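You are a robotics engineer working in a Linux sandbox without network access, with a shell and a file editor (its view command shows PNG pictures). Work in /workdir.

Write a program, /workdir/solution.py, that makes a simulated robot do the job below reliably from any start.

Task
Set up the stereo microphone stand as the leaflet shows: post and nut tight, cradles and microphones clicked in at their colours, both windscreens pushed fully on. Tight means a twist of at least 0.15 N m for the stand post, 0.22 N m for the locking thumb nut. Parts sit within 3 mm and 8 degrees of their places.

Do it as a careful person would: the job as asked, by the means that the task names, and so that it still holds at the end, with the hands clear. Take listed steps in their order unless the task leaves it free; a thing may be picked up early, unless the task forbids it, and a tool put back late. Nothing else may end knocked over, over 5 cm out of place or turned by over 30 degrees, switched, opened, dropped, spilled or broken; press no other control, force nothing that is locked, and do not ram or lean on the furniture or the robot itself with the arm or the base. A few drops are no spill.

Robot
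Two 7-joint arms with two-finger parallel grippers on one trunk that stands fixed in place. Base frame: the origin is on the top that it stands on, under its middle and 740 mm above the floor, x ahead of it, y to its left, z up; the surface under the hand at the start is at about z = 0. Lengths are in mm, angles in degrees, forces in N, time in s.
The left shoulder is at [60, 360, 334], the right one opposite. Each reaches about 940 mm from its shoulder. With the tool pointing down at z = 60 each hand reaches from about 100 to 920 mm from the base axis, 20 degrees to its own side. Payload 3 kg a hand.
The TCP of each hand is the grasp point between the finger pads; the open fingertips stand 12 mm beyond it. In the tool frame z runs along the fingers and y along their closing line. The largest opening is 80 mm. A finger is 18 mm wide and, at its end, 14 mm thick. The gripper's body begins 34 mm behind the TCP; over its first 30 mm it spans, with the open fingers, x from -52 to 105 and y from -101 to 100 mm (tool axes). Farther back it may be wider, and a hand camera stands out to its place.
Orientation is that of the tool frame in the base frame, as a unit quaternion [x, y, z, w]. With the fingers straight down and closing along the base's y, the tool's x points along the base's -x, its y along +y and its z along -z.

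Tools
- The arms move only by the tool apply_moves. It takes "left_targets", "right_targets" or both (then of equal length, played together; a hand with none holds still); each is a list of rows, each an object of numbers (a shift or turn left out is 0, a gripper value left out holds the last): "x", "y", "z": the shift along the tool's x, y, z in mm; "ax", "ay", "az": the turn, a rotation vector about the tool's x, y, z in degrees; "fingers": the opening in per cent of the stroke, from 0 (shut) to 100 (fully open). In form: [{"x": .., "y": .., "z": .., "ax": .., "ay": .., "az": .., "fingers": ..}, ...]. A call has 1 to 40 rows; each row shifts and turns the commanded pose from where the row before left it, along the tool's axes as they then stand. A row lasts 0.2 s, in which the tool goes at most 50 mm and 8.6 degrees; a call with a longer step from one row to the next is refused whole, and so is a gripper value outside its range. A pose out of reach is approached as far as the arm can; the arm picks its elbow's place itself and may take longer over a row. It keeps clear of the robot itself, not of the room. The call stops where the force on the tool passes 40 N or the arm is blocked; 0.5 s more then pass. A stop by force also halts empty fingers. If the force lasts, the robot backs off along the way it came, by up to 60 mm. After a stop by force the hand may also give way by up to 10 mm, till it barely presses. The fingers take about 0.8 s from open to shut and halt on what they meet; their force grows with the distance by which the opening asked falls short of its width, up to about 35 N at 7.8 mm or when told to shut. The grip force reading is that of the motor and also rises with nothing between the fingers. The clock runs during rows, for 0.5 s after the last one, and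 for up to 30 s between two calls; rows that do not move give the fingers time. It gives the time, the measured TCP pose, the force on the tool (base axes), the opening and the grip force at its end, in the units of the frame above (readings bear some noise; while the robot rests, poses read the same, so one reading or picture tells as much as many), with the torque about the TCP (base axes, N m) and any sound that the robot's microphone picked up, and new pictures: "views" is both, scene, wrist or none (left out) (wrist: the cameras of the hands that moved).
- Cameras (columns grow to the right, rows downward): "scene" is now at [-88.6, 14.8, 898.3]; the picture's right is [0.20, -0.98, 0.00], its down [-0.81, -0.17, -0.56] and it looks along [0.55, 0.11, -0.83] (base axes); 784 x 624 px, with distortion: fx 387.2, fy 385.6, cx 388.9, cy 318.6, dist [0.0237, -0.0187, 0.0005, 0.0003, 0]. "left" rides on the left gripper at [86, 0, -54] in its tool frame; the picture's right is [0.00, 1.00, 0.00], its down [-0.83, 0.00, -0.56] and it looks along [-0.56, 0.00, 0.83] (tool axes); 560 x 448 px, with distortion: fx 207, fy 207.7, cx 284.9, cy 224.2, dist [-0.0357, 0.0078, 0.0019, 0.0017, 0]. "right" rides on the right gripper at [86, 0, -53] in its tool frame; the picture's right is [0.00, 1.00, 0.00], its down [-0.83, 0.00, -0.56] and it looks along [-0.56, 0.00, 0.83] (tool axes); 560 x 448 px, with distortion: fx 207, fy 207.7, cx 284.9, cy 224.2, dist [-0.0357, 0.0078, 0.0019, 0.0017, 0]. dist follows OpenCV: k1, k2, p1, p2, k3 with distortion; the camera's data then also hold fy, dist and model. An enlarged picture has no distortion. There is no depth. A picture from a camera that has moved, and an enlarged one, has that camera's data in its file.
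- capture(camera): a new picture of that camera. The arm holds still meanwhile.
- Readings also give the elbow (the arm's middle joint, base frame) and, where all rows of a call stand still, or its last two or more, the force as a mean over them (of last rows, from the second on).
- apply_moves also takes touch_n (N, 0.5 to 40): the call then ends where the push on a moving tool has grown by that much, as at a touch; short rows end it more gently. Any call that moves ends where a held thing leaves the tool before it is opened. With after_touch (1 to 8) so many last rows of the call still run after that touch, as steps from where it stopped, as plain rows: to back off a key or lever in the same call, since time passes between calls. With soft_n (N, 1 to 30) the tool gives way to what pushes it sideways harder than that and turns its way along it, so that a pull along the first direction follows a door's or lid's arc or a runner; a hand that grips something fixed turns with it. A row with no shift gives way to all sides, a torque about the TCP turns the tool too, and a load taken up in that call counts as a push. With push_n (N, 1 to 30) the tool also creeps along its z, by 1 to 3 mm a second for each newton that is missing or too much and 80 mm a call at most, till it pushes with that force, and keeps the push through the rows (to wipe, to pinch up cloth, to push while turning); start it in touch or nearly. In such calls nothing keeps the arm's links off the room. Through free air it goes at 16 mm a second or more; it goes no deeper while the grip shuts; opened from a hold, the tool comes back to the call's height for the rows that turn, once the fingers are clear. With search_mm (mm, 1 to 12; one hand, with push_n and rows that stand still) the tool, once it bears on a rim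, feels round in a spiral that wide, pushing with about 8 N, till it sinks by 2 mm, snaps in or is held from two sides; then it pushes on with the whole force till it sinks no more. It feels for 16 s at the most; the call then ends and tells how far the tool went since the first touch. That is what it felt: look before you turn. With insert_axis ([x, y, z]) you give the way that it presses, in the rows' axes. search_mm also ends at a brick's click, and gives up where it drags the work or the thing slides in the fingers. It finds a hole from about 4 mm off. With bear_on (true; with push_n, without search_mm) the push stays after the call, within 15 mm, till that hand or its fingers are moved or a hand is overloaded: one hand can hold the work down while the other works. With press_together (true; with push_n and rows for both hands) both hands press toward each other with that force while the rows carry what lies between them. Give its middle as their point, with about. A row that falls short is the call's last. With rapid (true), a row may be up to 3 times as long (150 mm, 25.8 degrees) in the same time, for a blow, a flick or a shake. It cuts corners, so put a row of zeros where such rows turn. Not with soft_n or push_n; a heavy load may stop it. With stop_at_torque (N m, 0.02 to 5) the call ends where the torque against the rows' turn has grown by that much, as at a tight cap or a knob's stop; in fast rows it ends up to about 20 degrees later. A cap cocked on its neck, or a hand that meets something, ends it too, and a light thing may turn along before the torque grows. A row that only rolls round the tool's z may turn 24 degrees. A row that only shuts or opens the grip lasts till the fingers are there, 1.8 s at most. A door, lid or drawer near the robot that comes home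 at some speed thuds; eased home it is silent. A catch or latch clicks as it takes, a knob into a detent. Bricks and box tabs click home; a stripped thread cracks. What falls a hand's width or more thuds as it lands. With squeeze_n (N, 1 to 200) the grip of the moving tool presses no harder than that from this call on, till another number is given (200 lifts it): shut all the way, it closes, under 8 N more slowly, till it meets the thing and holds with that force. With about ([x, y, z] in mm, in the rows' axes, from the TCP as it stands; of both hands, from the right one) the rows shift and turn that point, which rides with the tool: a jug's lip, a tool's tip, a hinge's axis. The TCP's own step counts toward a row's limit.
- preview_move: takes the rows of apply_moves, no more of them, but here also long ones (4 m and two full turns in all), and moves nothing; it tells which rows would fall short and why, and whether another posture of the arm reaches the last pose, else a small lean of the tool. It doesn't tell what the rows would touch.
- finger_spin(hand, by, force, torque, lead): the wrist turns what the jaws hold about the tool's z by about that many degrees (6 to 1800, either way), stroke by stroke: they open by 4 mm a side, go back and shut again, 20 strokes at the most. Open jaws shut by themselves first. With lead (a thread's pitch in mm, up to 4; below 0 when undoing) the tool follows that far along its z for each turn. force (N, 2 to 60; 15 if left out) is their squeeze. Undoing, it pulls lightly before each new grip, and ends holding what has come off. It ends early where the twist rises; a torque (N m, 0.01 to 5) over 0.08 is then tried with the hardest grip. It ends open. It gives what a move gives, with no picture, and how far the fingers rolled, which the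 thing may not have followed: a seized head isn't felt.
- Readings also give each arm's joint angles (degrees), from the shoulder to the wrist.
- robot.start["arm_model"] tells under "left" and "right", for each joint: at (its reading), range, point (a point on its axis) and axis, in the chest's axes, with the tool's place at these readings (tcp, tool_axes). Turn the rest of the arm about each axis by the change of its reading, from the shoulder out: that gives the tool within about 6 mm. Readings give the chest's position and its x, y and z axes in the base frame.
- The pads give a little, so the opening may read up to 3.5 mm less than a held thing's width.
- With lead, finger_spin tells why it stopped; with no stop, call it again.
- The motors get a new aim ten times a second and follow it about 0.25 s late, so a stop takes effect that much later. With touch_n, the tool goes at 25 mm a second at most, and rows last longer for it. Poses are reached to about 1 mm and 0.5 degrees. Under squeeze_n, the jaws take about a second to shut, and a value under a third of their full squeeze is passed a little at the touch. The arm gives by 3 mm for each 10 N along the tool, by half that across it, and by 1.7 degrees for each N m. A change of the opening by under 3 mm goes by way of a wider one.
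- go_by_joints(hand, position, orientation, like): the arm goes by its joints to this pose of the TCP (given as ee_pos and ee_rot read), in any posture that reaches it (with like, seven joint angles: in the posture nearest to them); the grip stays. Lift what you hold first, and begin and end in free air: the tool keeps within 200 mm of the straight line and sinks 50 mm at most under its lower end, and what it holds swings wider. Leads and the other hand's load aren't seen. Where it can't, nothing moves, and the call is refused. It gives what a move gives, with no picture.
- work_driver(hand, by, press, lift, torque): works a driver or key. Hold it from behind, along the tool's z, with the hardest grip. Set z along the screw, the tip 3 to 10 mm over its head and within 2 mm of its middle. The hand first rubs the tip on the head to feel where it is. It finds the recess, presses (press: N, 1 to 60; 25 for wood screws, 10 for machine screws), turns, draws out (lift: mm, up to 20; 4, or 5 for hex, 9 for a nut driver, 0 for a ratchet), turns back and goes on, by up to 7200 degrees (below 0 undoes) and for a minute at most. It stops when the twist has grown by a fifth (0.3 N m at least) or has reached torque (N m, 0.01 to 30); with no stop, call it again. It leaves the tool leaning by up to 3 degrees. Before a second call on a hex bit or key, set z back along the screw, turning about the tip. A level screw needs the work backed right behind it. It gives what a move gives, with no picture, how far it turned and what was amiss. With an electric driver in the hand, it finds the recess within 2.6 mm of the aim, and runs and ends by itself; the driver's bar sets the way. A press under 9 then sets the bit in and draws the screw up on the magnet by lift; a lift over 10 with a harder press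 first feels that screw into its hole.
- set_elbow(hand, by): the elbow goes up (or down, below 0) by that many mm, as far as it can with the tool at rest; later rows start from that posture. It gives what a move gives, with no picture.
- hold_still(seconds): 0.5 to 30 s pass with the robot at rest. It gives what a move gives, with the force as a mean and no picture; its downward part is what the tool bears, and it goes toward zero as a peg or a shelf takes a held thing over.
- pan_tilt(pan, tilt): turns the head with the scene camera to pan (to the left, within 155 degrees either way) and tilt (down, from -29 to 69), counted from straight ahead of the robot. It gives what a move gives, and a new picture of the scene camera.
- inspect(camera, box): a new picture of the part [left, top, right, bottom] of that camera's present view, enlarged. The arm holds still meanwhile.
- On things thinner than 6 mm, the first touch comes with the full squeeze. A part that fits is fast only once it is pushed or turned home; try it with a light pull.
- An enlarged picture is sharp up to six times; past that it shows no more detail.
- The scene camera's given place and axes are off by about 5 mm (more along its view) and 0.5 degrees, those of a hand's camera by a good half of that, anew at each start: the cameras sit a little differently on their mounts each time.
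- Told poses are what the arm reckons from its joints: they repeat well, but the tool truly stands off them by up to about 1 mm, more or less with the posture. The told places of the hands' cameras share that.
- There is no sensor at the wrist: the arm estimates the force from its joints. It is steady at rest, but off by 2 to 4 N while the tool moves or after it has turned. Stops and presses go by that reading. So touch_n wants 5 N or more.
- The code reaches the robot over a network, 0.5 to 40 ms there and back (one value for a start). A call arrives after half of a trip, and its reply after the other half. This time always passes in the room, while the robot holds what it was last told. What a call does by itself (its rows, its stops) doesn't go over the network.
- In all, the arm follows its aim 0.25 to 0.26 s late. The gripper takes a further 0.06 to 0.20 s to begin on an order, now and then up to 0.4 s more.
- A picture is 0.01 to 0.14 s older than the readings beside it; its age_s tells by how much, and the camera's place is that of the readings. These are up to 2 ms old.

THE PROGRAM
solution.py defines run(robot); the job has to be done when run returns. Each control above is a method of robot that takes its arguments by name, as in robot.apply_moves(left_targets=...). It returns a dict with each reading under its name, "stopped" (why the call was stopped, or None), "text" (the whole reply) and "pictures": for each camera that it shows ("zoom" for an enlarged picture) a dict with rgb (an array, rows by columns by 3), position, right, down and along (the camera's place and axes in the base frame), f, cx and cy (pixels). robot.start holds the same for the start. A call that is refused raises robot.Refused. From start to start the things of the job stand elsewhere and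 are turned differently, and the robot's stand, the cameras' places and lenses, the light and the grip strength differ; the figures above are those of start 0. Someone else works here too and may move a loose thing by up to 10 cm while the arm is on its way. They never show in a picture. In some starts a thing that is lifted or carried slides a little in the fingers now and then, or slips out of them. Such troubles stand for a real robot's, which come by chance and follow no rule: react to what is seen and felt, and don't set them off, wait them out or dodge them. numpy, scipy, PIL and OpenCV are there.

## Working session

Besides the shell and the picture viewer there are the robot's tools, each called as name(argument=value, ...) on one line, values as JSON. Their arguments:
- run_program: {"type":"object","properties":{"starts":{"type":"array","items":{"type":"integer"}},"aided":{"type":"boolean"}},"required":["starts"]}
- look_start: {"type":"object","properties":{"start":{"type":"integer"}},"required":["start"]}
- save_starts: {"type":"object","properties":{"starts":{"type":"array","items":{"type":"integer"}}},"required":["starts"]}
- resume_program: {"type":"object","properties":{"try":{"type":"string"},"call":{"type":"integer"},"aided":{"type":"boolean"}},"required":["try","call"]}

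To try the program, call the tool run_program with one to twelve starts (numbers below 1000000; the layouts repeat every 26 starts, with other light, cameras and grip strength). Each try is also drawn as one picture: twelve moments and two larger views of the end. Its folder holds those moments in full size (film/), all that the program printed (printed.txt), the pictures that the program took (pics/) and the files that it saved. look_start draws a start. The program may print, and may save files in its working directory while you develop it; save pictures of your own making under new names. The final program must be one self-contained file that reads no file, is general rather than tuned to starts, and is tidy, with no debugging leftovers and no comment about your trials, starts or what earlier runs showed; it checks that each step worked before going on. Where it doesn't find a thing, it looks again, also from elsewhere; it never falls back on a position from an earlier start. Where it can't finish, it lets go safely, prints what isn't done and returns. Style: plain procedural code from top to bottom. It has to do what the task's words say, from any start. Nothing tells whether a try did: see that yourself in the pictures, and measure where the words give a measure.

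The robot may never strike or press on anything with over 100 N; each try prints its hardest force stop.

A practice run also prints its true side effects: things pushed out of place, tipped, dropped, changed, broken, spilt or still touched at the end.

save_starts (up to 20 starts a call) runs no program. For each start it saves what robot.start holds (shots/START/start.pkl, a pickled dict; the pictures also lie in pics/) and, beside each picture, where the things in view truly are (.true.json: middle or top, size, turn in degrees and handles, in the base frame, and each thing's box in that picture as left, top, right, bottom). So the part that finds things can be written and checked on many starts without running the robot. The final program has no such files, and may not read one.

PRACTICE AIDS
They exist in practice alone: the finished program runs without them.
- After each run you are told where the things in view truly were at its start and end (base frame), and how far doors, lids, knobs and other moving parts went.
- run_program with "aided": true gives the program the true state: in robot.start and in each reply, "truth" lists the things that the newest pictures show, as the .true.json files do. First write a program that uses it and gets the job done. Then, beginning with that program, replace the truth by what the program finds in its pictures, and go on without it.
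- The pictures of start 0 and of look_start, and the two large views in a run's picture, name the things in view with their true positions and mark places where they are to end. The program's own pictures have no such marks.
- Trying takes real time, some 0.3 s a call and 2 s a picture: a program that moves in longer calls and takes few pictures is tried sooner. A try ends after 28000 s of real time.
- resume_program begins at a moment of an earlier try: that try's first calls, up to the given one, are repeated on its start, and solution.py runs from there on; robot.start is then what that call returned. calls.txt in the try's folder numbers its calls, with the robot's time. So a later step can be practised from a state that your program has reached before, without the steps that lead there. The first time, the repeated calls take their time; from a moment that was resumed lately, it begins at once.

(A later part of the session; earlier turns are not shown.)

```bash
cd /workdir && cat dev/hooks.py | head -150; grep -n "" runs/033_start119/log.txt | awk -F: '{print}' | grep -n -A400 "===== .*first windscreen" | cut -c1-190 | head -120
```

```text
# ======== DEV HOOKS
import time as _time, pickle as _pickle, json as _json, os as _os, traceback as _tb
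np.set_printoptions(suppress=True, linewidth=200, precision=2)
_D = dict(n=0, clock=0.0, truth={}, pic=0, t0=_time.time(), job=None)
_OPT = _json.load(open('/workdir/dev/opt.json'))
def _log(*a):
    with open('log.txt', 'a') as f: print(f"[{_D['n']} {_D['clock']:.0f}s]", *a, file=f)
def _p(T):
    if T is None: return 'None'
    return f"{T[:3,3].round(1)} z{T[:3,2].round(2)} xb{bearing(T[:3,0]):.1f}"
def _name(shape):
    return next((n for n, s in SHAPES.items() if s is shape), '?')
def _draw(tag, views, shape, T, T0=None):
    ims = []
    for v in views:
        im = v['rgb'][:, :, ::-1].copy()
        for X, col in ((T0, (0, 0, 255)), (T, (0, 255, 0))):
            if X is not None:
                P, _ = edges_seen(v, shape, X, v['C'])
                for q in project(v, carry(X, P)):
                    cv2.circle(im, tuple(np.round(q * 16).astype(int).tolist()), 16, col, -1, cv2.LINE_AA, 4)
        ims.append(im)
    H = max(i.shape[0] for i in ims)
    cv2.imwrite(f"fit_{_D['n']:04d}_{tag.replace(' ', '_')}.jpg", np.hstack([np.pad(i, ((0, H - i.shape[0]), (0, 0), (0, 0))) for i in ims]), [1, 90])
def _wrap(name, after=None, before=None):
    f = globals()[name]
    def g(*a, **k):
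        s = before(*a, **k) if before else None
        t = _time.process_time()
        r = f(*a, **k)
        _D['dt'] = _time.process_time() - t; _D['s'] = s
        try:
            if after: after(r, *a, **k)
        except Exception as e: _log('HOOK', name, repr(e))
        return r
    globals()[name] = g
def _a_call(r, job, control, **k):
    assert _time.time() - _D['t0'] < _OPT.get('limit', 5000), 'dev time limit'
    _D['n'] += 1; _D['clock'] = r.get('clock', _D['clock'])
    if r.get('pictures'): _D.setdefault('seen', []).append(r.get('truth') or [])
    extra = [l for l in r['text'].split('\n') if l and not l.startswith(('clock', 'left_', 'right_', 'chest', 'head pan', 'left joints', 'right joints', 'stops so far'))]
    if extra and control not in ('inspect', 'capture', 'pan_tilt'): _log('  !', control, extra)
    with open('trace.txt', 'a') as f:
        for h in SIDE:
            if h + '_targets' in k or k.get('hand') == h:
                R = job.readings
                print(_D['n'], f"{_D['clock']:.1f}", control[:6], h[0], np.array(R[h + '_ee_pos']), f"yaw {yaw_of(tool(job, h)):.1f} lean {angle(tool(job, h)[:3, 2], -UP):.1f}", 'F', np.array(R[h + '_contact_force']), 'w', R[h + '_gripper_width'], R[h + '_grasp_force'], 'j', np.array(R[h + '_joint angles']).round(), 'e', np.array(R[h + '_elbow']).round(), file=f)
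_wrap('call', _a_call)
def _a_near(r, view, shape, T, reach):
    if norm(view['C'][:3, 3] - T[:3, 3]) < 600 or r[0] < 0.65:
        _log('  near', _name(shape), f'{r[0]:.2f}', _p(r[1]), 'moved', (middle(shape, r[1]) - middle(shape, T)).round(1))
        _draw('near ' + _name(shape), [view], shape, r[1])
_wrap('find_near', _a_near)
_wrap('find_anywhere', lambda r, view, shape, up, spots: _D.setdefault('any', []).extend(round(float(s), 2) for s, T in r))
def _a_afresh(r, job, views, name, *a, **k):
    if 'any' in _D: _log('  afresh', name, _p(r), sorted(_D.pop('any', []))[::-1][:5], f"{_D['dt']:.1f}s")
_wrap('look_for', _a_afresh)
def _a_close(r, views, shape, T, axes, reach, give):
    _log('  close', _name(shape), len(views), f'{r[1]:.2f}', _p(r[0]), 'd', untwist(inv(axes) @ r[0] @ inv(T) @ axes).round(1), f"{_D['dt']:.1f}s")
    _draw('close ' + _name(shape), views, shape, r[0])
    if _OPT.get('dump'): _pickle.dump(([{k: x for k, x in v.items() if isinstance(k, str) and k != 'screens'} | dict(screens=[(_name(s) if _name(s) != '?' else s, b) for s, b in v['screens']]) for v in views], _name(shape), T, axes, reach, give), open(f"close_{_D['n']:04d}.pkl", 'wb'))
_wrap('find_close_up', _a_close)
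_wrap('find_bench', lambda r, job: _log('bench', _p(job.board), 'caddy', _p(job.place['caddy']), job.tone))
_wrap('calibrate', lambda r, job, hand: _log('calibrate', hand, r, untwist(job.fix[hand])))
_wrap('get_ready', lambda r, job: _log('ready', job.offset, untwist(job.fix['scene'])))
_wrap('plan_grip', lambda r, job, hand, name, place: _tb.extract_stack()[-3].name == 'pick_up' and _log('  plan', name, hand, f'{r[0]:.1f}', _p(r[1]), r[2:], f"{_D['dt']:.1f}s"))
_wrap('close_on', lambda r, job, hand, T, across: _log('  closed', width(job, hand), untwist(inv(T) @ tool(job, hand)), job.readings[hand + '_contact_force']))
_wrap('feed', lambda r, job, hand, T, start, end, **k: _log('  feed', start, end, f'-> {r:.1f}', _p(T), job.readings[hand + '_contact_force']))
_wrap('lean_on', lambda r, job, hand, T, force: _log('  lean', force, (tool(job, hand) - T)[:3, 3], job.readings[hand + '_contact_force']))
_wrap('ease_along', lambda r, job, hand, T, axis, *a: _log('  eased', f'{r:.1f}', (tool(job, hand) - T)[:3, 3] - r * axis, job.readings[hand + '_contact_force']))
_wrap('misfit', lambda r, job, hand, name: _log('  CONFIRM', name, (inv(seat_of(job, name)) @ job.place[name])[:3, 3]))
_wrap('move_stand', lambda r, job, move: _log('  move_stand', _p(job.place['foot'])))
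def _yaws(job, camera='scene'):
    if 'truth' in job.robot.start:
        seen = list({(t['name'], str(t.get('centre'))): t for l in _D['seen'][-3:] for t in l}.values())
        old = _D.setdefault('old', []); new = [t for t in seen if 'yaw' in t and 'tilt' in t and not any(o['name'] == t['name'] and norm(np.subtract(o['centre'], t['centre'])) < 1.8 and abs(wrap(o['yaw'] - t['yaw'])) < 2.5 for o in old[-60:])]
        _log('  TRUE', ' '.join(f"{t['name'].split()[-1][:4]}{np.array(t['centre']).astype(int).tolist()}/{t['yaw']:.0f}/{t['tilt']}".replace(' ', '') for t in new)); old += new
_wrap('head_views', lambda r, job: _yaws(job))
_wrap('follow_stand', lambda r, job: _log('  STAND MOVED', _p(job.place['foot'])) if norm(_D['s'] - job.place['foot']) > 0 else 0, lambda job: job.place['foot'])
def _b_fit(job, fitting, name):
    _log('=====', name, f"real {_time.time() - _D['t0']:.0f}")
    _pickle.dump({k: v for k, v in vars(job).items() if k != 'robot'} | dict(arm_model=job.robot.start['arm_model'], lens={c: {k: x for k, x in v.items() if isinstance(k, str)} for c, v in job.lens.items()}), open(f"job_{_D['n']:04d}.pkl", 'wb'))
_wrap('fit_part', before=_b_fit)
_print = print
def print(*a, **k):
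    if 'file' not in k: _log('>>>', *a)
    _print(*a, **k)
_run = run
def run(robot):
    if robot.start['clock'] > 0:
        state = _pickle.load(open(_OPT['resume'], 'rb'))
        _D['n'] = int(_OPT['resume'][-8:-4])
        robot.start['arm_model'] = state.pop('arm_model')
        if 'done' not in state: state.update(done=set(state['stand'][1:]), misses={name: [] for name in SHAPES})
        globals()['new_job'] = lambda robot: SimpleNamespace(robot=robot, **state)
        globals()['get_ready'] = lambda job: None
    try:
        _run(robot)
    except Exception:
        _log(_tb.format_exc()); _print('CRASH', _tb.format_exc()[-120:])
    _print('calls', _D['n'], 'clock', _D['clock'], 'real', round(_time.time() - _D['t0']), 'cpu', round(_time.process_time()))
def _true(job, *names):
    r = call(job, 'capture', camera='scene')
    _log('TRUE', [(t['name'], t['centre'], t['yaw'], t['tilt']) for t in r.get('truth', []) if any(n in t['name'] for n in names)])
322:322:[442 929s] ===== first windscreen real 2279
323-323:[447 933s]   TRUE micr[372,142,180]/-37/11
324-324:[449 942s]   near first windscreen 0.91 [ 389.3 -217.2   31.8] z[1. 0. 0.] xb-142.6 moved [ 0.4 -0.6  0.2]
325-325:[449 942s]   plan first windscreen right 4.8 [ 415.3 -217.2   36.8] z[ 0.  0. -1.] xb-180.0 (45, 36) 0.1s
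326-326:[451 944s]   plan first windscreen right 4.8 [ 415.3 -217.1   36.8] z[-0.  0. -1.] xb-179.9 (45, 36) 0.1s
327-327:[457 952s]   closed 35.0 [ 0.19 -0.19  0.11  0.    0.33 -0.06] [-0.1, -0.8, 0.1]
328-328:[463 963s]   close red microphone 2 0.78 [493.4  54.3 179.8] z[-0.61 -0.8  -0.01] xb-120.2 d [ 0.2 -0.1 -0.1  0.6 -0.4  0.2] 0.6s
329-329:[464 963s]   close first windscreen 1 0.94 [512.   32.1 236. ] z[-0.61 -0.8   0.01] xb53.1 d [-0.2  0.2 -0.6 -0.  -0.4 -0. ] 0.2s
330-330:[478 984s]   lean 7 [0.44 0.03 0.02] [-4.9, 0.3, 10.3]
331-331:[479 984s]   close first windscreen 1 0.94 [447.   -5.8 179.2] z[-0.61 -0.8  -0.01] xb-122.1 d [-0.2 -0.   0.3  0.   0.1  0.1] 0.2s
332-332:[495 1006s]   eased 25.3 [ 0.58 -0.44 -0.28] [-3.5, -2.7, 1.8]
333-333:[497 1008s]   close first windscreen 1 0.96 [451.9  -0.9 178.9] z[-0.61 -0.8  -0.01] xb-111.4 d [-0.2 -0.1 -0.   0.  -0.1 -0. ] 0.2s
334-334:[516 1031s]   eased 26.2 [-0.19  0.14  0.05] [-2.9, 0.4, 0.3]
335-335:[518 1032s]   close first windscreen 1 0.94 [452.7  -0.5 179.5] z[-0.61 -0.79 -0.01] xb-112.2 d [ 0.1 -0.1 -0.3  0.   0.   0.1] 0.2s
336-336:[536 1055s]   eased 27.4 [ 0.74 -0.57  0.34] [-2.3, -0.9, 1.5]
337-337:[538 1057s]   close first windscreen 1 0.95 [451.4   0.  179.1] z[-0.61 -0.8  -0.  ] xb-169.8 d [-0.1  0.1  0.1 -0.  -0.  -0.1] 0.2s
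338-338:[556 1079s]   eased 28.1 [ 0.14 -0.11  0.2 ] [-1.4, 0.9, 1.4]
339-339:[558 1080s]   close first windscreen 1 0.95 [451.4  -0.1 177.9] z[-0.61 -0.8   0.  ] xb-23.4 d [ 0.2 -0.2  0.7  0.   0.  -0. ] 0.2s
340-340:[577 1104s]   eased 25.8 [ 0.33 -0.25 -0.51] [-3.3, 0.0, -0.6]
341-341:[579 1106s]   close first windscreen 1 0.95 [452.1  -1.  180.4] z[-0.61 -0.8  -0.01] xb-108.1 d [-0.1  0.7 -0.4 -0.   0.1  0.1] 0.2s
342-342:[598 1130s]   eased 27.9 [ 0.72 -0.55  0.58] [-1.2, -2.3, 3.3]
343-343:[600 1131s]   close first windscreen 1 0.95 [450.8   0.6 178.1] z[-0.6  -0.8  -0.01] xb-113.0 d [ 0.2 -0.4 -0.2  0.  -0.1 -0.1] 0.2s
344-344:[618 1154s]   eased 27.2 [ 0.25 -0.19  0.64] [-3.1, -0.6, 1.8]
345-345:[620 1155s]   close first windscreen 1 0.95 [452.6  -1.1 179. ] z[-0.61 -0.8  -0.01] xb-108.2 d [ 0.   0.  -0.1  0.   0.1 -0.1] 0.1s
346-346:[638 1178s]   eased 25.0 [ 0.56 -0.42 -0.73] [-0.7, -1.9, 1.1]
347-347:[640 1180s]   close first windscreen 1 0.94 [451.1   0.6 180.3] z[-0.61 -0.79 -0.  ] xb-167.6 d [ 0.3  0.  -0.1 -0.  -0.1  0.1] 0.2s
348-348:[656 1201s]   eased 25.2 [-0.15  0.12 -0.22] [-3.8, -0.3, 0.0]
349-349:[658 1203s]   close first windscreen 1 0.95 [452.   -1.1 180. ] z[-0.6 -0.8 -0. ] xb-161.4 d [-0.6  0.   0.4  0.   0.  -0.1] 0.2s
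350-350:[675 1224s]   eased 28.3 [ 0.36 -0.28  0.65] [-3.0, 0.6, 0.8]
351-351:[677 1226s]   close first windscreen 1 0.95 [452.1  -0.4 177.8] z[-0.61 -0.79 -0.01] xb-114.7 d [ 0.3 -0.1 -0.2  0.  -0.  -0. ] 0.1s
352-352:[693 1246s]   eased 27.4 [ 0.46 -0.35 -0.29] [-2.7, -0.6, -1.2]
353-353:[694 1248s] >>> Setback: the first windscreen does not go on.
354-354:[709 1287s]   feed 20 -1 -> 0.2 [ 402.1 -289.5   31.6] z[ 0. -0. -1.] xb101.9 [-0.4, -1.6, 1.7]
355-355:[713 1293s] ===== second windscreen real 3001
356-356:[717 1293s]   TRUE wind[403,-288,27]/12/90
357-357:[719 1303s]   near second windscreen 0.92 [ 389.2 -157.5   31.9] z[ 1.  0. -0.] xb-0.6 moved [ 0.2 -0.8  0.2]
358-358:[719 1303s]   plan second windscreen right 1.1 [ 415.2 -157.5   36.8] z[-0.  0. -1.] xb-179.9 (56, 36) 0.1s
359-359:[721 1305s]   plan second windscreen right 1.1 [ 415.2 -157.4   36.8] z[-0.  0. -1.] xb-179.9 (56, 36) 0.1s
360-360:[728 1314s]   closed 35.0 [ 0.19  0.37  0.12 -0.11 -0.38 -0.13] [-2.0, -0.5, -0.2]
361-361:[734 1325s]   close white microphone 2 0.83 [372.9 143.4 179.9] z[-0.6  -0.8  -0.01] xb-120.0 d [ 0.5 -0.1  0.2  0.4 -0.3  0.2] 0.6s
362-362:[735 1325s]   close second windscreen 1 0.92 [391.1 120.5 235.4] z[-0.6 -0.8  0. ] xb18.8 d [-0.3  0.8 -0.3 -0.  -0.3  0.2] 0.2s
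363-363:[751 1348s]   lean 7 [ 0.66 -0.21  0.03] [-2.6, -1.2, 10.0]
364-364:[752 1348s]   close second windscreen 1 0.96 [327.3  83.2 179. ] z[-0.6  -0.8  -0.01] xb-110.9 d [ 0.1  0.   0.4 -0.   0.1 -0.2] 0.2s
365-365:[770 1372s]   eased 24.6 [-0.05  0.05 -0.43] [-5.3, -2.0, 2.6]
366-366:[772 1374s]   close second windscreen 1 0.95 [330.9  87.7 179.2] z[-0.6  -0.8  -0.01] xb-111.9 d [-0.3 -0.4 -0.2  0.   0.1  0.1] 0.2s
367-367:[787 1394s]   eased 27.3 [-0.43  0.32  0.06] [-4.8, 0.5, 1.9]
368-368:[789 1395s]   close second windscreen 1 0.93 [332.6  87.8 179.1] z[-0.6  -0.8  -0.01] xb-132.2 d [ 0.1  0.1  0.1 -0.  -0.1  0. ] 0.2s
369-369:[805 1417s]   eased 25.5 [ 0.34 -0.25 -0.03] [-3.6, -1.0, 2.2]
370-370:[807 1419s]   close second windscreen 1 0.95 [331.   88.9 179.2] z[-0.6  -0.8  -0.01] xb-106.2 d [-0.   0.3  0.2 -0.   0.1 -0. ] 0.2s
371-371:[823 1439s]   eased 27.2 [-0.19  0.14  0.12] [-4.2, -0.2, 3.5]
372-372:[825 1441s]   close second windscreen 1 0.97 [331.7  88.6 178. ] z[-0.6  -0.8  -0.01] xb-110.3 d [ 0.2 -0.4 -0.3  0.  -0.1  0. ] 0.2s
373-373:[840 1461s]   eased 27.0 [ 0.1  -0.07 -0.27] [-5.4, 1.0, 1.9]
374-374:[842 1463s]   close second windscreen 1 0.96 [332.   88.3 179.7] z[-0.6  -0.8  -0.01] xb-160.0 d [-0.5  0.3  0.2 -0.   0.   0. ] 0.2s
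375-375:[860 1484s]   eased 28.4 [ 0.13 -0.1   0.17] [-3.4, 0.5, 2.7]
376-376:[862 1486s]   close second windscreen 1 0.95 [331.   88.9 178.2] z[-0.6  -0.8  -0.01] xb-147.5 d [ 0.4  0.3 -0.1 -0.  -0.  -0. ] 0.1s
377-377:[880 1508s]   eased 27.4 [-0.53  0.39  0.42] [-4.5, 1.0, 1.6]
378-378:[882 1510s]   close second windscreen 1 0.95 [331.8  88.4 178.2] z[-0.6  -0.8  -0.01] xb-112.8 d [ 0.2 -0.2  0.3  0.   0.1 -0.1] 0.1s
379-379:[898 1531s]   eased 25.4 [-0.34  0.27 -0.94] [-2.0, -0.4, 0.7]
380-380:[900 1533s]   close second windscreen 1 0.95 [330.6  88.4 180.6] z[-0.6  -0.8  -0.01] xb-111.3 d [-0.3  0.  -0.3 -0.  -0.1 -0. ] 0.2s
381-381:[919 1557s]   eased 25.6 [-0.66  0.51 -0.72] [-5.6, -0.7, 1.3]
382-382:[921 1559s]   close second windscreen 1 0.95 [331.9  87.2 179.8] z[-0.6  -0.8  -0.01] xb-119.5 d [-0.3  0.  -0.1 -0.   0.1  0. ] 0.1s
383-383:[936 1578s]   eased 28.6 [-0.11  0.08  0.1 ] [-6.4, -1.2, 2.2]
384-384:[938 1580s]   close second windscreen 1 0.96 [331.3  88.6 176.8] z[-0.6  -0.8  -0.01] xb-152.7 d [ 0.2 -0.1 -0.1  0.   0.   0.1] 0.2s
385-385:[958 1605s]   eased 24.4 [-0.08  0.08 -1.52] [-4.8, -2.0, -0.4]
386-386:[959 1608s] >>> Setback: the second windscreen does not go on.
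387-387:[975 1647s]   feed 20 -1 -> 0.6 [ 462.8 -289.2   31.5] z[ 0. -0. -1.] xb130.2 [-1.4, -1.5, 1.3]
388:388:[979 1653s] ===== first windscreen real 3734
389-389:[983 1653s]   TRUE wind[463,-287,27]/40/90
390-390:[985 1662s]   near first windscreen 0.83 [ 397.  -265.4   28.7] z[ 0.21 -0.98  0.  ] xb-168.9 moved [ 0.3 -1.6  1.5]
391-391:[985 1662s]   plan first windscreen right 159.9 [ 401.4 -292.4   37.6] z[ 0.19  0.31 -0.93] xb-50.0 (55.0, 46.0) 1.1s
392-392:[987 1668s]   plan first windscreen right 160.7 [ 402.1 -292.2   37.5] z[ 0.2   0.3  -0.93] xb-50.1 (55.0, 46.0) 1.1s
393-393:[995 1679s]   closed 35.6 [-0.19 -0.84 -0.36 -0.09 -0.3   0.1 ] [1.4, 1.2, -0.8]
394-394:[1001 1688s]   close red microphone 2 0.91 [493.5  54.1 179.8] z[-0.61 -0.79  0.  ] xb37.0 d [-0.1 -0.1  0.3 -0.5  0.4 -0.2] 0.5s
395-395:[1002 1688s]   close first windscreen 1 0.49 [472.7  71.6 241.2] z[-0.6  -0.8   0.01] xb-35.4 d [-8.5 -1.1  0.8  0.   1.1 -0.2] 0.1s
396-396:[1018 1712s]   lean 7 [ 0.71  0.05 -0.04] [-5.4, -0.8, 9.6]
397-397:[1019 1712s]   close first windscreen 1 0.68 [447.8  -7.6 181.1] z[-0.62 -0.79 -0.  ] xb-38.5 d [ 0.9 -0.6 -0.4  0.  -0.5  0.3] 0.1s
398-398:[1026 1721s]   eased 32.4 [ 0.05 -0.04  0.25] [-1.7, -5.2, -0.6]
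399-399:[1028 1722s]   close first windscreen 1 0.72 [450.5  -2.  180.3] z[-0.61 -0.79  0.01] xb-36.6 d [ 1.6 -0.7 -0.4  0.   0.3  0.1] 0.1s
400-400:[1037 1732s]   eased 33.7 [-0.07  0.05 -0.77] [-1.8, -5.7, -0.6]
401-401:[1039 1733s]   close first windscreen 1 0.73 [452.5  -1.6 179.8] z[-0.61 -0.79  0.  ] xb-37.5 d [ 0.1  0.  -0.2  0.  -0.1  0.4] 0.1s
402-402:[1051 1747s]   eased 31.8 [ 0.03 -0.02  0.22] [-1.5, -4.4, -0.9]
403-403:[1053 1748s]   close first windscreen 1 0.77 [451.1  -0.8 180.4] z[-0.61 -0.79 -0.  ] xb-37.9 d [ 0.1 -0.3 -0.4  0.  -0.5 -0.1] 0.1s
404-404:[1068 1768s]   eased 28.0 [ 0.23 -0.17  0.45] [-2.0, -3.9, -0.3]
405-405:[1070 1769s]   close first windscreen 1 0.71 [451.4  -1.1 180. ] z[-0.61 -0.79 -0.01] xb-38.8 d [ 0.3  0.3 -0.1  0.  -0.8  0.3] 0.1s
406-406:[1087 1790s]   eased 27.5 [-0.09  0.07  1.16] [-0.9, -3.5, -2.4]
407-407:[1089 1792s]   close first windscreen 1 0.72 [452.1  -0.8 181.7] z[-0.61 -0.79  0.03] xb-35.2 d [ 0.1 -0.2  0.   0.   1.2  0.6] 0.1s
408-408:[1113 1824s]   eased 16.7 [ 0.54 -0.41  1.13] [-0.3, -6.8, -0.1]
409-409:[1138 1858s]   eased -1.8 [-0.44  0.34  0.31] [0.7, -2.3, -2.0]
410-410:[1148 1873s]   close red microphone 2 0.83 [494.9  55.9 179.6] z[-0.58 -0.82 -0.  ] xb-61.4 d [ 1.5  1.8 -0.2  0.2 -0.1  2.2] 0.4s
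411-411:[1148 1873s]   close first windscreen 2 0.72 [475.9  28.8 179.3] z[-0.59 -0.81  0.  ] xb34.8 d [ 2.4 -0.3 -0.6  0.   0.   1.5] 0.6s
412-412:[1148 1873s]   CONFIRM first windscreen [-0.29 -0.21  1.14]
413-413:[1148 1873s] >>> The first windscreen is on.
414-414:[1148 1873s] ===== second windscreen real 4212
415-415:[1154 1878s]   TRUE wind[462,10,179]/-36/90 nut[433,100,154]/-130/0 crad[372,142,166]/-35/0 micr[371,140,180]/-35/11 crad[495,56,166]/-35/0 micr[494,55,180]/-35/11
416-416:[1156 1887s]   near second windscreen 0.86 [ 445.9 -269.8   28.9] z[ 0.64 -0.77  0.01] xb120.3 moved [ 0.2 -1.6  1.7]
417-417:[1156 1887s]   plan second windscreen right 0.8 [ 462.5 -289.7   32. ] z[ 0.01 -0.01 -1.  ] xb-50.0 (56, 36) 0.0s
418-418:[1158 1891s]   plan second windscreen right 1.0 [ 463.7 -289.3   32.9] z[ 0.03 -0.04 -1.  ] xb-50.1 (56, 36) 0.1s
419-419:[1166 1900s]   closed 35.0 [0.49 0.2  0.36 0.03 0.02 0.  ] [-1.0, -2.3, 0.9]
420-420:[1172 1907s]   close white microphone 2 0.66 [371.2 141.6 181.1] z[-0.56 -0.82 -0.03] xb-121.4 d [-0.6 -2.7  0.7  0.7 -0.5  2.6] 0.4s
421-421:[1172 1907s]   move_stand [433.5 100.3   9.4] z[0. 0. 1.] xb-33.4
422-422:[1173 1907s]   close second windscreen 1 0.84 [345.8 154.1 237.8] z[-0.6  -0.8  -0.04] xb-121.8 d [ 1.3 -0.  -1.   0.  -2.2 -0.1] 0.1s
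423-423:[1190 1932s]   lean 7 [ 0.55  0.59 -1.35] [-6.4, -1.6, 12.4]
424-424:[1191 1932s]   close second windscreen 1 0.85 [328.5  79.6 179.3] z[-0.56 -0.83 -0.03] xb-130.0 d [-0.7  0.2 -0.2 -0.  -0.1 -0. ] 0.1s
425-425:[1206 1952s]   eased 27.1 [ 0.46 -0.28 -1.05] [-3.9, -6.3, 0.0]
426-426:[1208 1954s]   close second windscreen 1 0.81 [332.7  84.6 179.4] z[-0.57 -0.82 -0.02] xb-114.8 d [ 0.1  0.2  0.1 -0.   0.3  0.1] 0.1s
427-427:[1226 1976s]   eased 28.0 [-0.21  0.16 -0.51] [-2.7, -5.7, -0.7]
428-428:[1228 1977s]   close second windscreen 1 0.84 [333.2  83.4 178.8] z[-0.56 -0.82 -0.04] xb-122.2 d [ 0.1 -0.3 -0.4  0.  -0.2 -0. ] 0.1s
429-429:[1243 1996s]   eased 26.9 [ 0.14 -0.07 -0.69] [-3.1, -7.1, 1.3]
430-430:[1245 1998s]   close second windscreen 1 0.84 [331.3  85.5 178.5] z[-0.56 -0.83 -0.02] xb-118.7 d [-0.2  0.1  0.3 -0.   0.3 -0.1] 0.1s
431-431:[1272 2034s]   eased 13.9 [-0.73  0.47  0.71] [-0.5, -3.9, -1.1]
432-432:[1295 2066s]   eased -2.0 [-0.5   0.36 -0.44] [-2.3, -7.2, -0.7]
433-433:[1305 2081s]   close white microphone 2 0.90 [372.6 141.3 179.3] z[-0.58 -0.81 -0.01] xb-120.9 d [ 1.4 -0.2 -1.8 -0.7  0.5 -1.3] 0.6s
434-434:[1305 2081s]   close second windscreen 2 0.75 [353.5 115.3 179.4] z[-0.58 -0.82 -0.01] xb-117.1 d [ 0.1  0.4 -0.5 -0.7  0.5 -0.9] 0.8s
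435-435:[1305 2081s]   CONFIRM second windscreen [0.45 0.3  0.25]
436-436:[1305 2081s] >>> The second windscreen is on.
437-437:[1310 2085s]   TRUE wind[340,97,179]/-35/90
438-438:[1315 2097s]   close nut 2 0.63 [433.   99.2 147.2] z[0. 0. 1.] xb-33.4 d [-0.2 -1.6  0.2  0.   0.  -0. ] 0.2s
439-439:[1320 2104s]   closed 30.6 [-0.03  0.3  -0.45  0.16  0.2   0.12] [0.0, 1.6, -0.9]
440-440:[1321 2115s]   ! finger_spin ['fingers rolled: 1.0', 'strokes: 2', 'stopped: the twist at the wrist rose to the torque asked for']
441-441:[1325 2122s] >>> The stand is set up.
```

```bash
cd /workdir && cat src/25_parts.py; cat dev/tease.py
```

```text
# --------------------------------------------------------------- the parts
# Each has its own axis along z. It looks the same after a turn by `period` about that
# axis, and `ups` are its directions that can point up when it lies loose, likeliest first.
# A grip is a cost, the width between the fingers and the tool's frame in the part's frame.

def grips(across, z, pitches, cost=0.0, spin=0):
    return [(cost, across, frame(UP * z) @ turn('z', spin) @ turn('y', 180 + pitch))
            for pitch in pitches]


def righting_grips(across, upper, waist, lower, spin=0):
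    """Grips for a fallen part: to stand it up, to turn it as it lies, to get it off its head."""
    return (grips(across, upper, [-38], 2, spin) + grips(across, waist, (-90, 90), 2, spin)
            + grips(across, waist, (-115, -65, 65, 115), 40, spin)
            + grips(across, lower, (-128, 180), 2, spin))


def askew_grips(shape):
    """Grips for a tight spot: they come in askew, and the part turns true as the fingers shut."""
    return [(cost + 120 + abs(yaw) + abs(roll), across + abs(yaw) / 2.5 + abs(roll) / 5,
             G @ turn('z', yaw) @ turn('x', roll) @ frame(abs(roll) / 4 * UP))
            for cost, across, G in shape['grips']
            for yaw, roll in product((-25, 0, 25), (-14, 0, 14)) if yaw or roll]


def add_telltale(shape, waist, *radii):
    """Mark the circles on its lower end that tell a part from itself turned over at its waist."""
    shape['over'] = frame(2 * waist * UP) @ turn('x', 180)
    shape['telltale'] = new_shape()
    add_circles(shape['telltale'], 48, *[(r, 0) for r in radii])


def foot_shape():
    s = new_shape(period=0, ups=[UP])
    add_circles(s, 48, (4, 42), (5, 30.6), (13, 30), (13, 24), (69.8, 9.8), (69.8, 2))
    add_solid(s, circles(20, (4, 42), (4, 38)))
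    add_cylinder(s, 5, 30.6, 40.5, 10)
    add_cylinder(s, 13, 24, 30, 6)
    add_solid(s, circles(32, (69.8, 0), (69.8, 10), (13, 24)))
    s['skin'] = [('dark', circles(12, (62, 12.5), (35, 19)))]
    return s


def post_shape():
    s = new_shape(period=0, ups=[UP, SIDEWAYS])
    add_circles(s, 48, (4, 114), (11.5, 89.8), (11.5, 0.1))
    add_solid(s, circles(20, (4, 114), (4, 110)))
    add_cylinder(s, 5, 90, 111.8, 16)
    add_cylinder(s, 11.55, 0, 89.8, 40)
    add_telltale(s, 45, 6.15)
    s['skin'] = [('metal', circles(8, (2, 114), (8.5, 90), (12, 60), (12, 30)))]
    s['grips'] = grips(23, 84, [0]) + grips(23, 78, [40], 2) + righting_grips(23, 79, 50, 9)
    for z in (6, 20, 35, 65, 82):
        s['grips'] += grips(23, z, (-115, -90, -65, 65, 90, 115), 40 + abs(z - 50))
    return s


def ring_shape():
    s = new_shape(period=0, ups=[UP, SIDEWAYS])
    add_circles(s, 48, (16, 9), (16, 0), (5.4, 9), (5.4, 0))
    add_cylinder(s, 16, 0, 9, 6)
    s['skin'] = [('blue', circles(12, (9, 9), (13, 9), (16, 4.5), (11, 0)))]
    s['grips'] = (grips(32, 14, [0]) + grips(32, 15, (-30, -15, 15, 30, 45), 2)
                  + righting_grips(32, 12, 4.5, -4))
    return s


def bar_shape():
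    s = new_shape(period=360, ups=[UP])
    add_box(s, (-100, 100), (-14, 14), (0, 8), 3)
    add_circles(s, 32, (5.7, 8))
    for end in (-1, 1):
        add_box(s, (end * 70.15, end * 79.85), (-4.85, 4.85), (8, 20), 1.5)
        for x in (40, 56):
            add_line(s, (end * x, -14, 8), (end * x, 14, 8), 12)
    s['skin'] = [('red', lattice((45, 51), (-8, 0, 8), 8)),
                 ('white', lattice((-45, -51), (-8, 0, 8), 8))]
    s['grips'] = [(cost, across, frame((x, 0, 0)) @ G) for x in (0, -25, 25) for spin in (0, 180)
                  for cost, across, G in grips(28, 13.5, [0], abs(x) * 4, spin)]
    return s


def nut_shape():
    s = new_shape(period=0, ups=[UP, SIDEWAYS, OVER])
    add_circles(s, 48, (16, 16), (16, 5), (5.3, 16))
    add_cylinder(s, 16, 5, 16, 6)
    add_solid(s, circles(20, (7.5, 0), (7.5, 5)))
    add_telltale(s, 10.5, 6.15, 7.5)
    s['skin'] = [('metal', circles(12, (9, 16), (13, 16), (16, 10.5), (13, 5)))]
    s['grips'] = (grips(31.5, 15, [0]) + grips(31.5, 17, (-30, 30, 45), 4)
                  + righting_grips(31.5, 15, 10.5, 0.5))
    return s


def cradle_shape(colour):
    s = new_shape(period=180, ups=[UP, SIDEWAYS, (0, 1, 0), (0, 0.94, 0.34), OVER])
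    add_box(s, (-10.9, 10.9), (-10.9, 10.9), (0, 14.2), 3)
    add_solid(s, lattice((-13.5, 13.5), (-16, 16), (14.2, 22.2)))
    add_rectangle(s, 13.5, 16, 14.2, 10)
    for side in (-1, 1):
        add_solid(s, lattice((side * 12, side * 13.5), (-16, 16), (22.2, 38)))
        add_line(s, (side * 13.5, -16, 38), (side * 13.5, 16, 38), 14)
        add_line(s, (-5, side * 16, 22.2), (5, side * 16, 22.2), 6)
        for y in (-16, 16):
            add_line(s, (side * 13.5, y, 14.2), (side * 13.5, y, 38), 10)
    s['skin'] = [(colour, np.vstack([lattice((-13.5, 13.5), (-11, 0, 11), (19, 33)),
                                     lattice((-7, 7), (-11, 0, 11), (14.2, 22.3)),
                                     lattice((-8, 0, 8), (-16, 16), 18)]))]
    s['grips'] = (grips(27, 28, spread(45, 15), spin=90) + righting_grips(27, 28, 24, 22, spin=90)
                  + grips(32, 23, (0, 40), 4) + righting_grips(32, 21, 18, 15))
    return s


def microphone_shape(colour):
    s = new_shape(period=0, ups=[SIDEWAYS])
    add_circles(s, 40, *[(10, z) for z in (-60, -52, -30, 45.5, 64)])
    add_cylinder(s, 10, -60, 64, 60)
    s['skin'] = [(colour, circles(12, (10, -46), (10, -36))),
                 ('grey', circles(12, (10, 51), (10, 58)))]
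    s['grips'] = [(cost, across, G @ frame((0, 0, -3)))
                  for z in (-52, -47, -40, -34, -29, -14, 0, 14, 29, 34, 40, 47, 52)
                  for cost, across, G in grips(20, z, (-105, -90, -75, 75, 90, 105), abs(z) / 8)]
    return s


def windscreen_shape():
    s = new_shape(period=0, ups=[SIDEWAYS, UP, OVER])
    add_circles(s, 48, (17.9, 0), (12.3, 0), (16.9, 43.8))
    add_cylinder(s, 17.9, 0, 38, 24)
    add_solid(s, circles(20, (18, 38), (16.9, 43.8), (8, 48)))
    add_telltale(s, 22, 12.3)
    s['skin'] = [('dark', circles(12, (15, 0), (18, 6), (18, 21), (18, 36), (7, 48)))]
    s['grips'] = [(cost, across, G @ frame((0, 0, -5)))
                  for cost, across, G in grips(36, 26, (-128, -90, 52, 75, 90, 130))]
    return s


def caddy_shape():
    s = new_shape(period=360, ups=[UP])
    add_rectangle(s, 129.5, 99.5, 5, 60)
    for x, y in product((25, 85), (-4, -64)):
        add_box(s, (x - 5, x + 5), (y - 13.5, y + 13.5), (5, 12), 5)
        for wall in (y - 12.5, y + 12.5):
            add_solid(s, lattice((x - 5, x + 5), (wall - 1.5, wall + 1.5), (12, 19)))
    add_solid(s, circles(12, (5, 5), (5, 17)) + (-90, 60, 0))
    s['skin'] = [('wood', lattice((-122, 122), (-92, -30, 30, 92), 5))]
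    return s


def rest_shape():
    s = new_shape(period=180, ups=[UP])
    add_box(s, (-44, 44), (-9, 9), (0, 3), 5)
    for end in (-1, 1):
        add_box(s, (end * 44, end * 56), (-25, 25), (0, REST_HEIGHT), 3)
    s['skin'] = [('wood', lattice((-50, 50), (-20, 20), REST_HEIGHT))]
    return s


SHAPES = {'foot': foot_shape(), 'post': post_shape(), 'ring': ring_shape(), 'bar': bar_shape(),
          'nut': nut_shape(), 'red cradle': cradle_shape('red'),
          'white cradle': cradle_shape('white'), 'red microphone': microphone_shape('red'),
          'white microphone': microphone_shape('white'), 'first windscreen': windscreen_shape(),
          'second windscreen': windscreen_shape(), 'caddy': caddy_shape(), 'bar rest': rest_shape()}
HOLDERS = {'caddy', 'bar rest'}

# For each part: what it sits on, its frame there, and how far it slides on to get there.
IN_CRADLE = frame((0, -0.7, 32.5), [[0, -1, 0], [0, 0, -1], [1, 0, 0]])
SEATS = {'post': ('foot', frame(UP * 30), 12), 'ring': ('post', frame(UP * 90), 24),
         'bar': ('post', frame(UP * 99), 15), 'nut': ('post', frame(UP * 107), 7),
         'red cradle': ('bar', frame((75, 0, 9)), 11),
         'white cradle': ('bar', frame((-75, 0, 9)), 11),
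         'red microphone': ('red cradle', IN_CRADLE, 13),
         'white microphone': ('white cradle', IN_CRADLE, 13),
         'first windscreen': ('red microphone', frame(UP * 32), 32),
         'second windscreen': ('white microphone', frame(UP * 32), 32)}

# How far each part of the stand is likely to be shifted and turned from where it is expected.
FREEDOM = {'foot': (3, 3, 0.3, 0, 0, 0), 'post': (3, 3, 2, 0, 0, 0), 'ring': (2, 2, 2, 0, 0, 0),
           'bar': (3, 3, 1, 0.1, 0.1, 3), 'nut': (3, 3, 2, 0, 0, 0),
           'cradle': (3, 3, 1, 0.2, 0.2, 3), 'microphone': (3, 3, 1, 0.9, 0.9, 3),
           'windscreen': (5, 5, 1, 0.9, 0.9, 2)}

# For each thread: the twist that counts as tight (N m), and its length. The pitch is common.
THREADS = {'post': (0.15, 4.8), 'nut': (0.22, 6.2)}
PITCH = 1.5


def fingers_shape(opening):
    """The fingers' edges in the tool's frame."""
    s = new_shape()
    for side in (-1, 1):
        for a, b, n in (((-8.8, 0.5, -5.6), (-8.8, 7.5, -5.6), 10),
                        ((8.8, 0.5, -5.6), (8.8, 7.5, -5.6), 10),
                        ((-8.8, 8.49, -5.6), (8.8, 8.49, -5.6), 16),
                        ((8.8, 9.45, -6), (8.8, 9.45, 8), 16),
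                        ((8.8, 14.31, -6), (8.8, 14.31, 8), 16),
                        ((-8.8, -0.08, -5.6), (-4.5, -0.08, -5.6), 6),
                        ((-9, 11.33, -10), (-10.2, 17.87, -20), 14),
                        ((9, 10.56, -10), (10.2, 15.94, -20), 14),
                        ((9, 18.31, -10), (10.2, 23.41, -20), 14)):
            add_line(s, *(np.array([a, b]) + (0, opening / 2, 0)) * (1, side, 1), n)
    return s


def finger_boxes(opening):
    """The room that the fingers need as they come in, as pairs of corners in the tool's frame."""
    boxes = np.array([((-9, 0, -37), (9, 14.5, 12)), ((-9.5, 8, -37), (9.5, 20, -8)),
                      ((-10, 9, -37), (10, 22.5, -13)),
                      ((-11, 10, -37), (11, 27.5, -18))]) + (0, opening / 2, 0)
    return np.sort(np.vstack([boxes, boxes * (1, -1, 1)]), axis=1)


# The same for the gripper's body, its back, its camera and the wrist.
HAND_BOXES = np.array([((-22, -102, -200), (22, 102, -34)), ((-32, -102, -200), (32, 102, -60)),
                       ((-53, -20, -150), (0, 20, -48)), ((0, -25, -150), (108, 25, -50)),
                       ((-48, -48, -280), (48, 48, -105))], float)


def shape_of(boxes):
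    return dict(solids=[np.c_[np.vstack([-np.eye(3), np.eye(3)]), np.r_[low, -high]]
                        for low, high in boxes])


import re,sys,numpy as np
run=sys.argv[1]
L=open(f'runs/{run}/log.txt').read().split('\n')
tr={}
for l in open(f'runs/{run}/trace.txt'):
    p=l.split()
    if p[3]=='r':
        a=re.findall(r'\[([^\]]*)\]',l); tr[int(p[0])]=(np.array(a[0].split(),float),np.array(a[1].split(),float))
last=None
for l in L:
    m=re.match(r'\[(\d+) .*close \w+ windscreen 1 .* z\[([^\]]*)\]',l)
    if m: last=(int(m[1]),np.array(m[2].split(),float))
    m=re.match(r'\[(\d+) .*eased (\S+)',l)
    if m and last and float(m[2])>5:
        n=int(m[1]); ax=last[1]/np.linalg.norm(last[1]); sd=np.cross([0,0,1],ax); ks=[k for k in range(last[0]+1,n+1) if k in tr]
        d={k:32-(float(m[2])+(tr[k][0]-tr[n][0])@ax) for k in ks}
        idle=np.mean([tr[k][1] for k in ks if -3<d[k]<-1],0)
        print(n,' '.join(f"{d[k]:.0f}:{(tr[k][1]-idle)@ax:.1f},{(tr[k][1]-idle)@sd:.0f},{(tr[k][1]-idle)[2]:.0f}" for k in ks if d[k]>0.5))
        last=None
```

```bash
cd /workdir && for d in runs/031_* runs/032_* runs/033_*; do echo -n "$(basename $d): "; grep -E "eased|===== .*windscreen" $d/log.txt | awk '{ if ($3=="=====") printf "| "; else printf "%s ", $4 }'; echo; done
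```

```text
031_start85: | 13.5 -0.4 | 13.0 -1.0 
031_start86: | 13.2 -1.1 | 13.3 -1.1 
031_start87: | 28.3 28.6 27.9 13.7 -1.0 | 12.6 -0.8 
031_start88: | 13.6 -0.9 | 13.4 -1.0 
031_start89: | 13.3 -0.6 | 13.4 -1.0 
031_start90: | 20.3 28.5 29.2 13.4 -0.9 | 28.1 12.8 -0.6 
031_start91: | 27.8 29.1 12.3 -0.7 | 12.9 -0.8 
031_start92: | 13.5 -0.9 | 13.1 -0.5 
031_start93: | 14.5 -1.0 | 26.6 27.8 28.4 25.9 28.5 29.3 28.3 | 12.3 -1.1 
031_start94: | 13.1 -1.1 | | | | | | | 
031_start95: | 12.9 -0.6 | 13.3 -0.9 
031_start96: | 13.0 -1.0 | 13.7 -1.0 
032_start100: 
032_start101: 
032_start102: 
032_start103: 
032_start104: 
032_start105: | | | 13.2 -0.9 | 13.0 -1.1 
032_start106: 
032_start107: 
032_start108: | 13.6 -0.9 | | 13.5 -0.5 
032_start97: | 13.4 -0.9 | 13.2 -0.6 
032_start98: | | 25.4 27.1 25.0 24.6 25.1 26.5 27.5 24.2 26.5 27.0 26.8 | 14.0 -1.3 | 13.6 -1.2 
032_start99: 
033_start109: | 13.5 -0.9 | 26.9 28.5 25.4 27.2 25.4 28.4 28.9 24.2 28.3 28.7 25.2 | 12.4 -1.0 
033_start110: | 13.2 -0.9 | 12.3 -1.0 
033_start111: | 12.8 -0.9 | 12.9 -0.8 
033_start112: | 12.9 -0.9 | 13.2 -1.3 
033_start113: | 26.8 14.0 -0.9 | 13.0 -0.7 
033_start114: | 13.5 -0.4 | 13.2 -0.8 
033_start115: | 29.0 13.6 -0.9 | 13.6 -0.9 
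033_start116: | 27.7 13.1 -1.3 | 12.9 -1.7 
033_start117: | 12.6 -1.4 | 12.8 -1.1 
033_start118: | 19.8 14.9 -0.9 | 13.5 -1.0 
033_start119: | 25.3 26.2 27.4 28.1 25.8 27.9 27.2 25.0 25.2 28.3 27.4 | 24.6 27.3 25.5 27.2 27.0 28.4 27.4 25.4 25.6 28.6 24.4 | 32.4 33.7 31.8 28.0 27.5 16.7 -1.8 | 27.1 28.0 26.9 13.9 -2.0 
033_start120: | 12.6 -0.9 | 13.4 -1.0 
```

```bash
cd /workdir && for r in 033_start119 033_start109 033_start118 033_start110; do echo $r; python3 dev/tease.py $r | cut -c1-250 | head -16; grep closed runs/$r/log.txt | tail -2; grep " r " runs/$r/trace.txt | awk '{for(i=1;i<=NF;i++) if($i=="w" && $(i+1)>34 && $(i+1)<36) print $(i+1), $(i+2)}' | sort | uniq -c | sort -rn | head -2; done
```

```text
033_start119
495 1:-0.1,-0,-1 1:-0.0,-0,-0 2:-0.5,0,-0 2:-0.4,-0,-0 2:-0.4,-0,-0 3:-0.1,0,-0 5:0.5,0,-0 6:1.6,1,-0 7:4.9,2,0
516 1:0.8,0,-0 2:0.5,0,-1 2:0.5,0,-0 2:0.6,0,-0 3:0.7,-0,-0 4:1.6,0,0 6:3.2,0,-1
536 1:0.6,0,-0 1:0.4,0,-0 1:0.4,0,-0 2:0.1,1,-0 2:0.1,1,-0 3:0.3,1,-0 4:2.6,2,0 5:3.7,2,0
556 1:0.6,0,-0 1:0.6,0,-0 1:0.2,-0,0 2:0.7,0,0 2:0.7,0,0 3:0.9,1,1 4:3.3,1,2
577 1:0.9,-0,0 1:1.2,0,1 1:1.0,0,1 2:1.1,1,1 2:1.1,1,1 3:1.0,1,1 4:2.3,2,-0 5:2.9,1,-1 6:4.8,1,-2
598 1:-0.8,0,-0 1:-0.7,1,-0 2:-0.9,0,-0 2:-0.8,0,-0 3:1.4,1,0 3:2.0,2,0 4:4.3,2,1
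618 1:-0.3,1,-1 1:-0.3,1,-1 2:0.1,-0,-1 2:0.0,-0,-1 3:0.2,0,-1 4:2.8,0,-0 5:4.1,-0,-0
638 1:-0.4,0,-1 1:-0.6,0,-1 2:-0.0,0,-0 2:-0.2,0,-1 3:-0.2,-0,-1 3:-0.2,0,-1 4:2.1,2,-1 6:2.2,2,-1 7:4.1,2,-0
656 1:1.3,0,0 1:1.2,0,0 2:1.3,-0,0 2:1.4,-0,0 3:1.4,-0,1 4:1.7,-0,0 6:2.3,-1,0 7:4.0,-1,-0
675 2:-0.0,0,0 2:-0.2,0,0 2:-0.3,0,0 3:2.0,1,1 4:3.0,1,1
693 1:0.2,0,1 1:0.1,-0,1 3:0.3,-0,1 3:0.3,-0,1 4:2.2,-1,-1 5:4.6,1,-2
770 1:-0.4,1,0 1:-0.4,1,0 2:-0.2,1,0 2:-0.0,1,0 2:-0.0,1,0 5:-0.4,1,1 6:-0.1,-0,1 6:2.2,0,1 7:4.5,1,2
787 1:0.1,0,-1 1:-0.0,0,-1 1:-0.1,0,-1 3:-0.2,-0,-0 3:-0.2,-0,-0 4:2.6,-1,-0 5:4.1,-2,0
805 1:0.4,1,0 1:0.5,1,0 1:0.5,1,0 2:0.2,1,0 2:0.2,1,0 3:0.6,1,0 5:0.6,1,1 6:2.0,0,1 6:3.7,0,1
823 1:-0.1,-0,0 1:0.4,-0,-0 1:0.4,-0,-0 2:0.3,0,-0 2:0.1,0,-1 4:0.2,0,-1 4:2.0,2,-1 5:3.3,1,1
840 1:0.5,-0,1 2:0.7,-0,0 2:0.7,-0,0 2:0.6,-0,0 3:0.8,-0,-0 4:1.6,-1,0 5:4.5,-2,1
[1166 1900s]   closed 35.0 [0.49 0.2  0.36 0.03 0.02 0.  ] [-1.0, -2.3, 0.9]
[1320 2104s]   closed 30.6 [-0.03  0.3  -0.45  0.16  0.2   0.12] [0.0, 1.6, -0.9]
     38 35.0 28.7
     34 35.0 28.9
033_start109
449 2:0.1,-0,-0 2:-0.0,-0,-0 3:0.1,0,0 3:0.1,0,0 4:-0.4,-0,0 6:0.1,-1,0 7:-0.4,-0,0 9:-0.4,0,1 10:-0.7,-0,-0 12:-0.9,-1,-0 13:-1.2,0,1 14:-1.0,1,1 16:-1.1,-0,1 17:-1.1,0,1 18:-1.3,-0,1
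542 1:0.1,0,0 1:-0.2,0,0 2:-0.3,0,1 2:-0.4,1,0 3:-0.5,0,0 4:0.1,0,0 5:3.1,-2,1
562 1:-0.2,-1,-0 1:-0.1,-1,-0 2:0.5,-0,-0 2:0.4,-0,-0 3:0.7,-0,-0 3:0.8,-0,-0 4:5.2,-1,1
584 1:0.1,-1,0 2:0.2,-0,-0 2:0.2,-0,-0 2:-0.1,-0,1 3:0.1,-0,0 4:0.7,0,0 6:0.3,-0,0 7:3.2,-1,1
605 1:-1.0,1,-0 2:-1.1,1,-1 3:-0.6,1,-1 3:-0.7,0,-1 4:1.5,-1,-0 5:5.1,-1,1
624 1:0.4,-0,-0 1:0.4,-0,-0 1:0.3,-1,-0 2:0.3,-1,0 2:0.1,-1,0 4:1.2,-2,0 6:1.6,-3,-0 7:3.1,-1,-2
644 1:-0.1,0,-0 1:-0.2,-0,-0 2:-0.3,0,-1 2:-0.1,-0,-0 3:0.2,0,0 4:3.1,-0,1
660 1:0.5,1,0 1:0.4,1,0 2:0.6,1,0 2:0.5,1,0 2:0.4,1,0 3:3.9,-0,1
683 1:-0.7,1,-0 1:-0.7,0,-0 1:-1.0,0,-1 2:-1.0,0,-0 2:-1.1,0,-0 3:-1.2,0,-0 4:-1.2,1,-1 5:-0.5,0,-2 7:0.8,0,-2 8:4.2,1,-2
699 1:0.2,-0,-0 1:0.1,-0,-0 1:0.1,-0,-0 2:-0.2,-1,-0 2:0.0,-1,-0 3:0.0,-0,-0 3:0.0,-0,-0 4:3.7,-1,1
715 1:0.7,0,0 1:0.8,0,-0 2:0.5,0,-0 2:0.7,0,-0 3:1.6,-0,1 3:4.6,-0,2
733 1:0.1,-0,0 1:-0.0,-0,0 1:-0.4,-0,-0 2:-0.1,0,-0 2:-0.2,1,-0 4:-0.3,1,-0 4:0.6,1,-0 5:2.4,0,-2 7:3.0,1,-2
814 1:-0.2,0,0 1:-0.4,1,-0 2:0.1,1,-0 2:0.0,1,-0 3:-0.7,1,0 3:-0.7,1,-0 5:-0.7,1,1 6:-0.8,1,0 7:0.1,1,0 9:0.4,1,-0 11:-0.2,1,-0 12:-0.1,1,-1 13:-0.1,1,-1 15:-0.1,0,-1 16:0.1,0,-0 18:0.7,-0,-1 20:-0.2,0,0
[766 1276s]   closed 34.8 [ 0.01 -0.03  0.03  0.04 -0.07 -0.07] [2.2, -1.0, 0.8]
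[869 1413s]   closed 31.2 [-0.27 -0.3   0.12 -0.13 -0.1  -0.36] [0.0, -0.8, 0.1]
     39 35.0 25.9
     36 35.0 26.0
033_start118
447 1:0.4,0,1 1:0.6,0,1 2:0.7,0,2 2:0.4,-0,2 3:0.2,1,2 3:0.1,1,3 3:1.9,-0,1 5:1.3,0,-1 7:1.2,2,-2 8:1.3,1,-1 9:2.9,3,-2 11:1.4,0,-1 12:3.0,0,-3
556 1:0.8,0,-2 1:0.7,-0,-1 2:0.4,1,-1 2:0.7,-0,-2 3:0.1,-0,-1 3:0.1,-1,-1 4:1.1,1,0 6:2.2,1,0 7:2.3,0,-0 9:2.0,-1,-1 10:1.7,-1,-1 12:2.7,-2,-1 13:2.3,-1,-1 14:2.6,-1,-0 15:2.8,-1,-0 17:2.6,-1,0 18:3.1,0,1
[507 1000s]   closed 34.7 [-0.17 -0.29 -0.15  0.12  0.07 -0.  ] [-1.1, 1.8, 0.2]
[608 1139s]   closed 30.8 [-0.32  0.01  0.1  -0.46 -0.01 -0.07] [0.3, 0.9, 0.5]
     12 34.7 39.9
      9 34.7 40.0
033_start110
502 1:0.9,-0,-1 1:1.1,-0,-1 2:0.9,0,-1 2:0.2,1,-0 2:2.2,3,-1 3:0.7,2,-1 4:0.9,4,1 5:0.6,2,1 7:1.1,1,-1 9:0.3,2,1 10:-1.6,1,1 12:0.6,1,-1 13:0.4,1,0 14:1.6,-2,-2 16:2.4,-1,-0 18:1.0,1,-2 19:1.1,1,-1
596 1:-1.7,-0,3 1:-0.9,-1,2 1:-0.8,-0,2 1:-1.3,-0,2 2:0.2,-1,1 3:1.0,0,0 3:0.3,1,0 4:0.2,2,0 7:-0.6,2,1 7:-0.7,-0,-1 9:-1.6,-1,-1 11:-0.3,-0,-1 12:-1.7,-1,0 14:-1.4,-0,-1 14:1.1,1,-1 16:1.3,-0,-2 18:-2.3,-0,1 20:-1.6,-1,1
[552 1006s]   closed 34.7 [ 0.19  0.45 -0.05  0.   -0.03  0.17] [-0.5, 2.4, -1.2]
[648 1139s]   closed 30.7 [-0.08 -0.   -0.05 -0.21  0.14  0.08] [0.4, 1.3, 1.1]
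     13 34.7 33.0
     12 34.7 32.9
```

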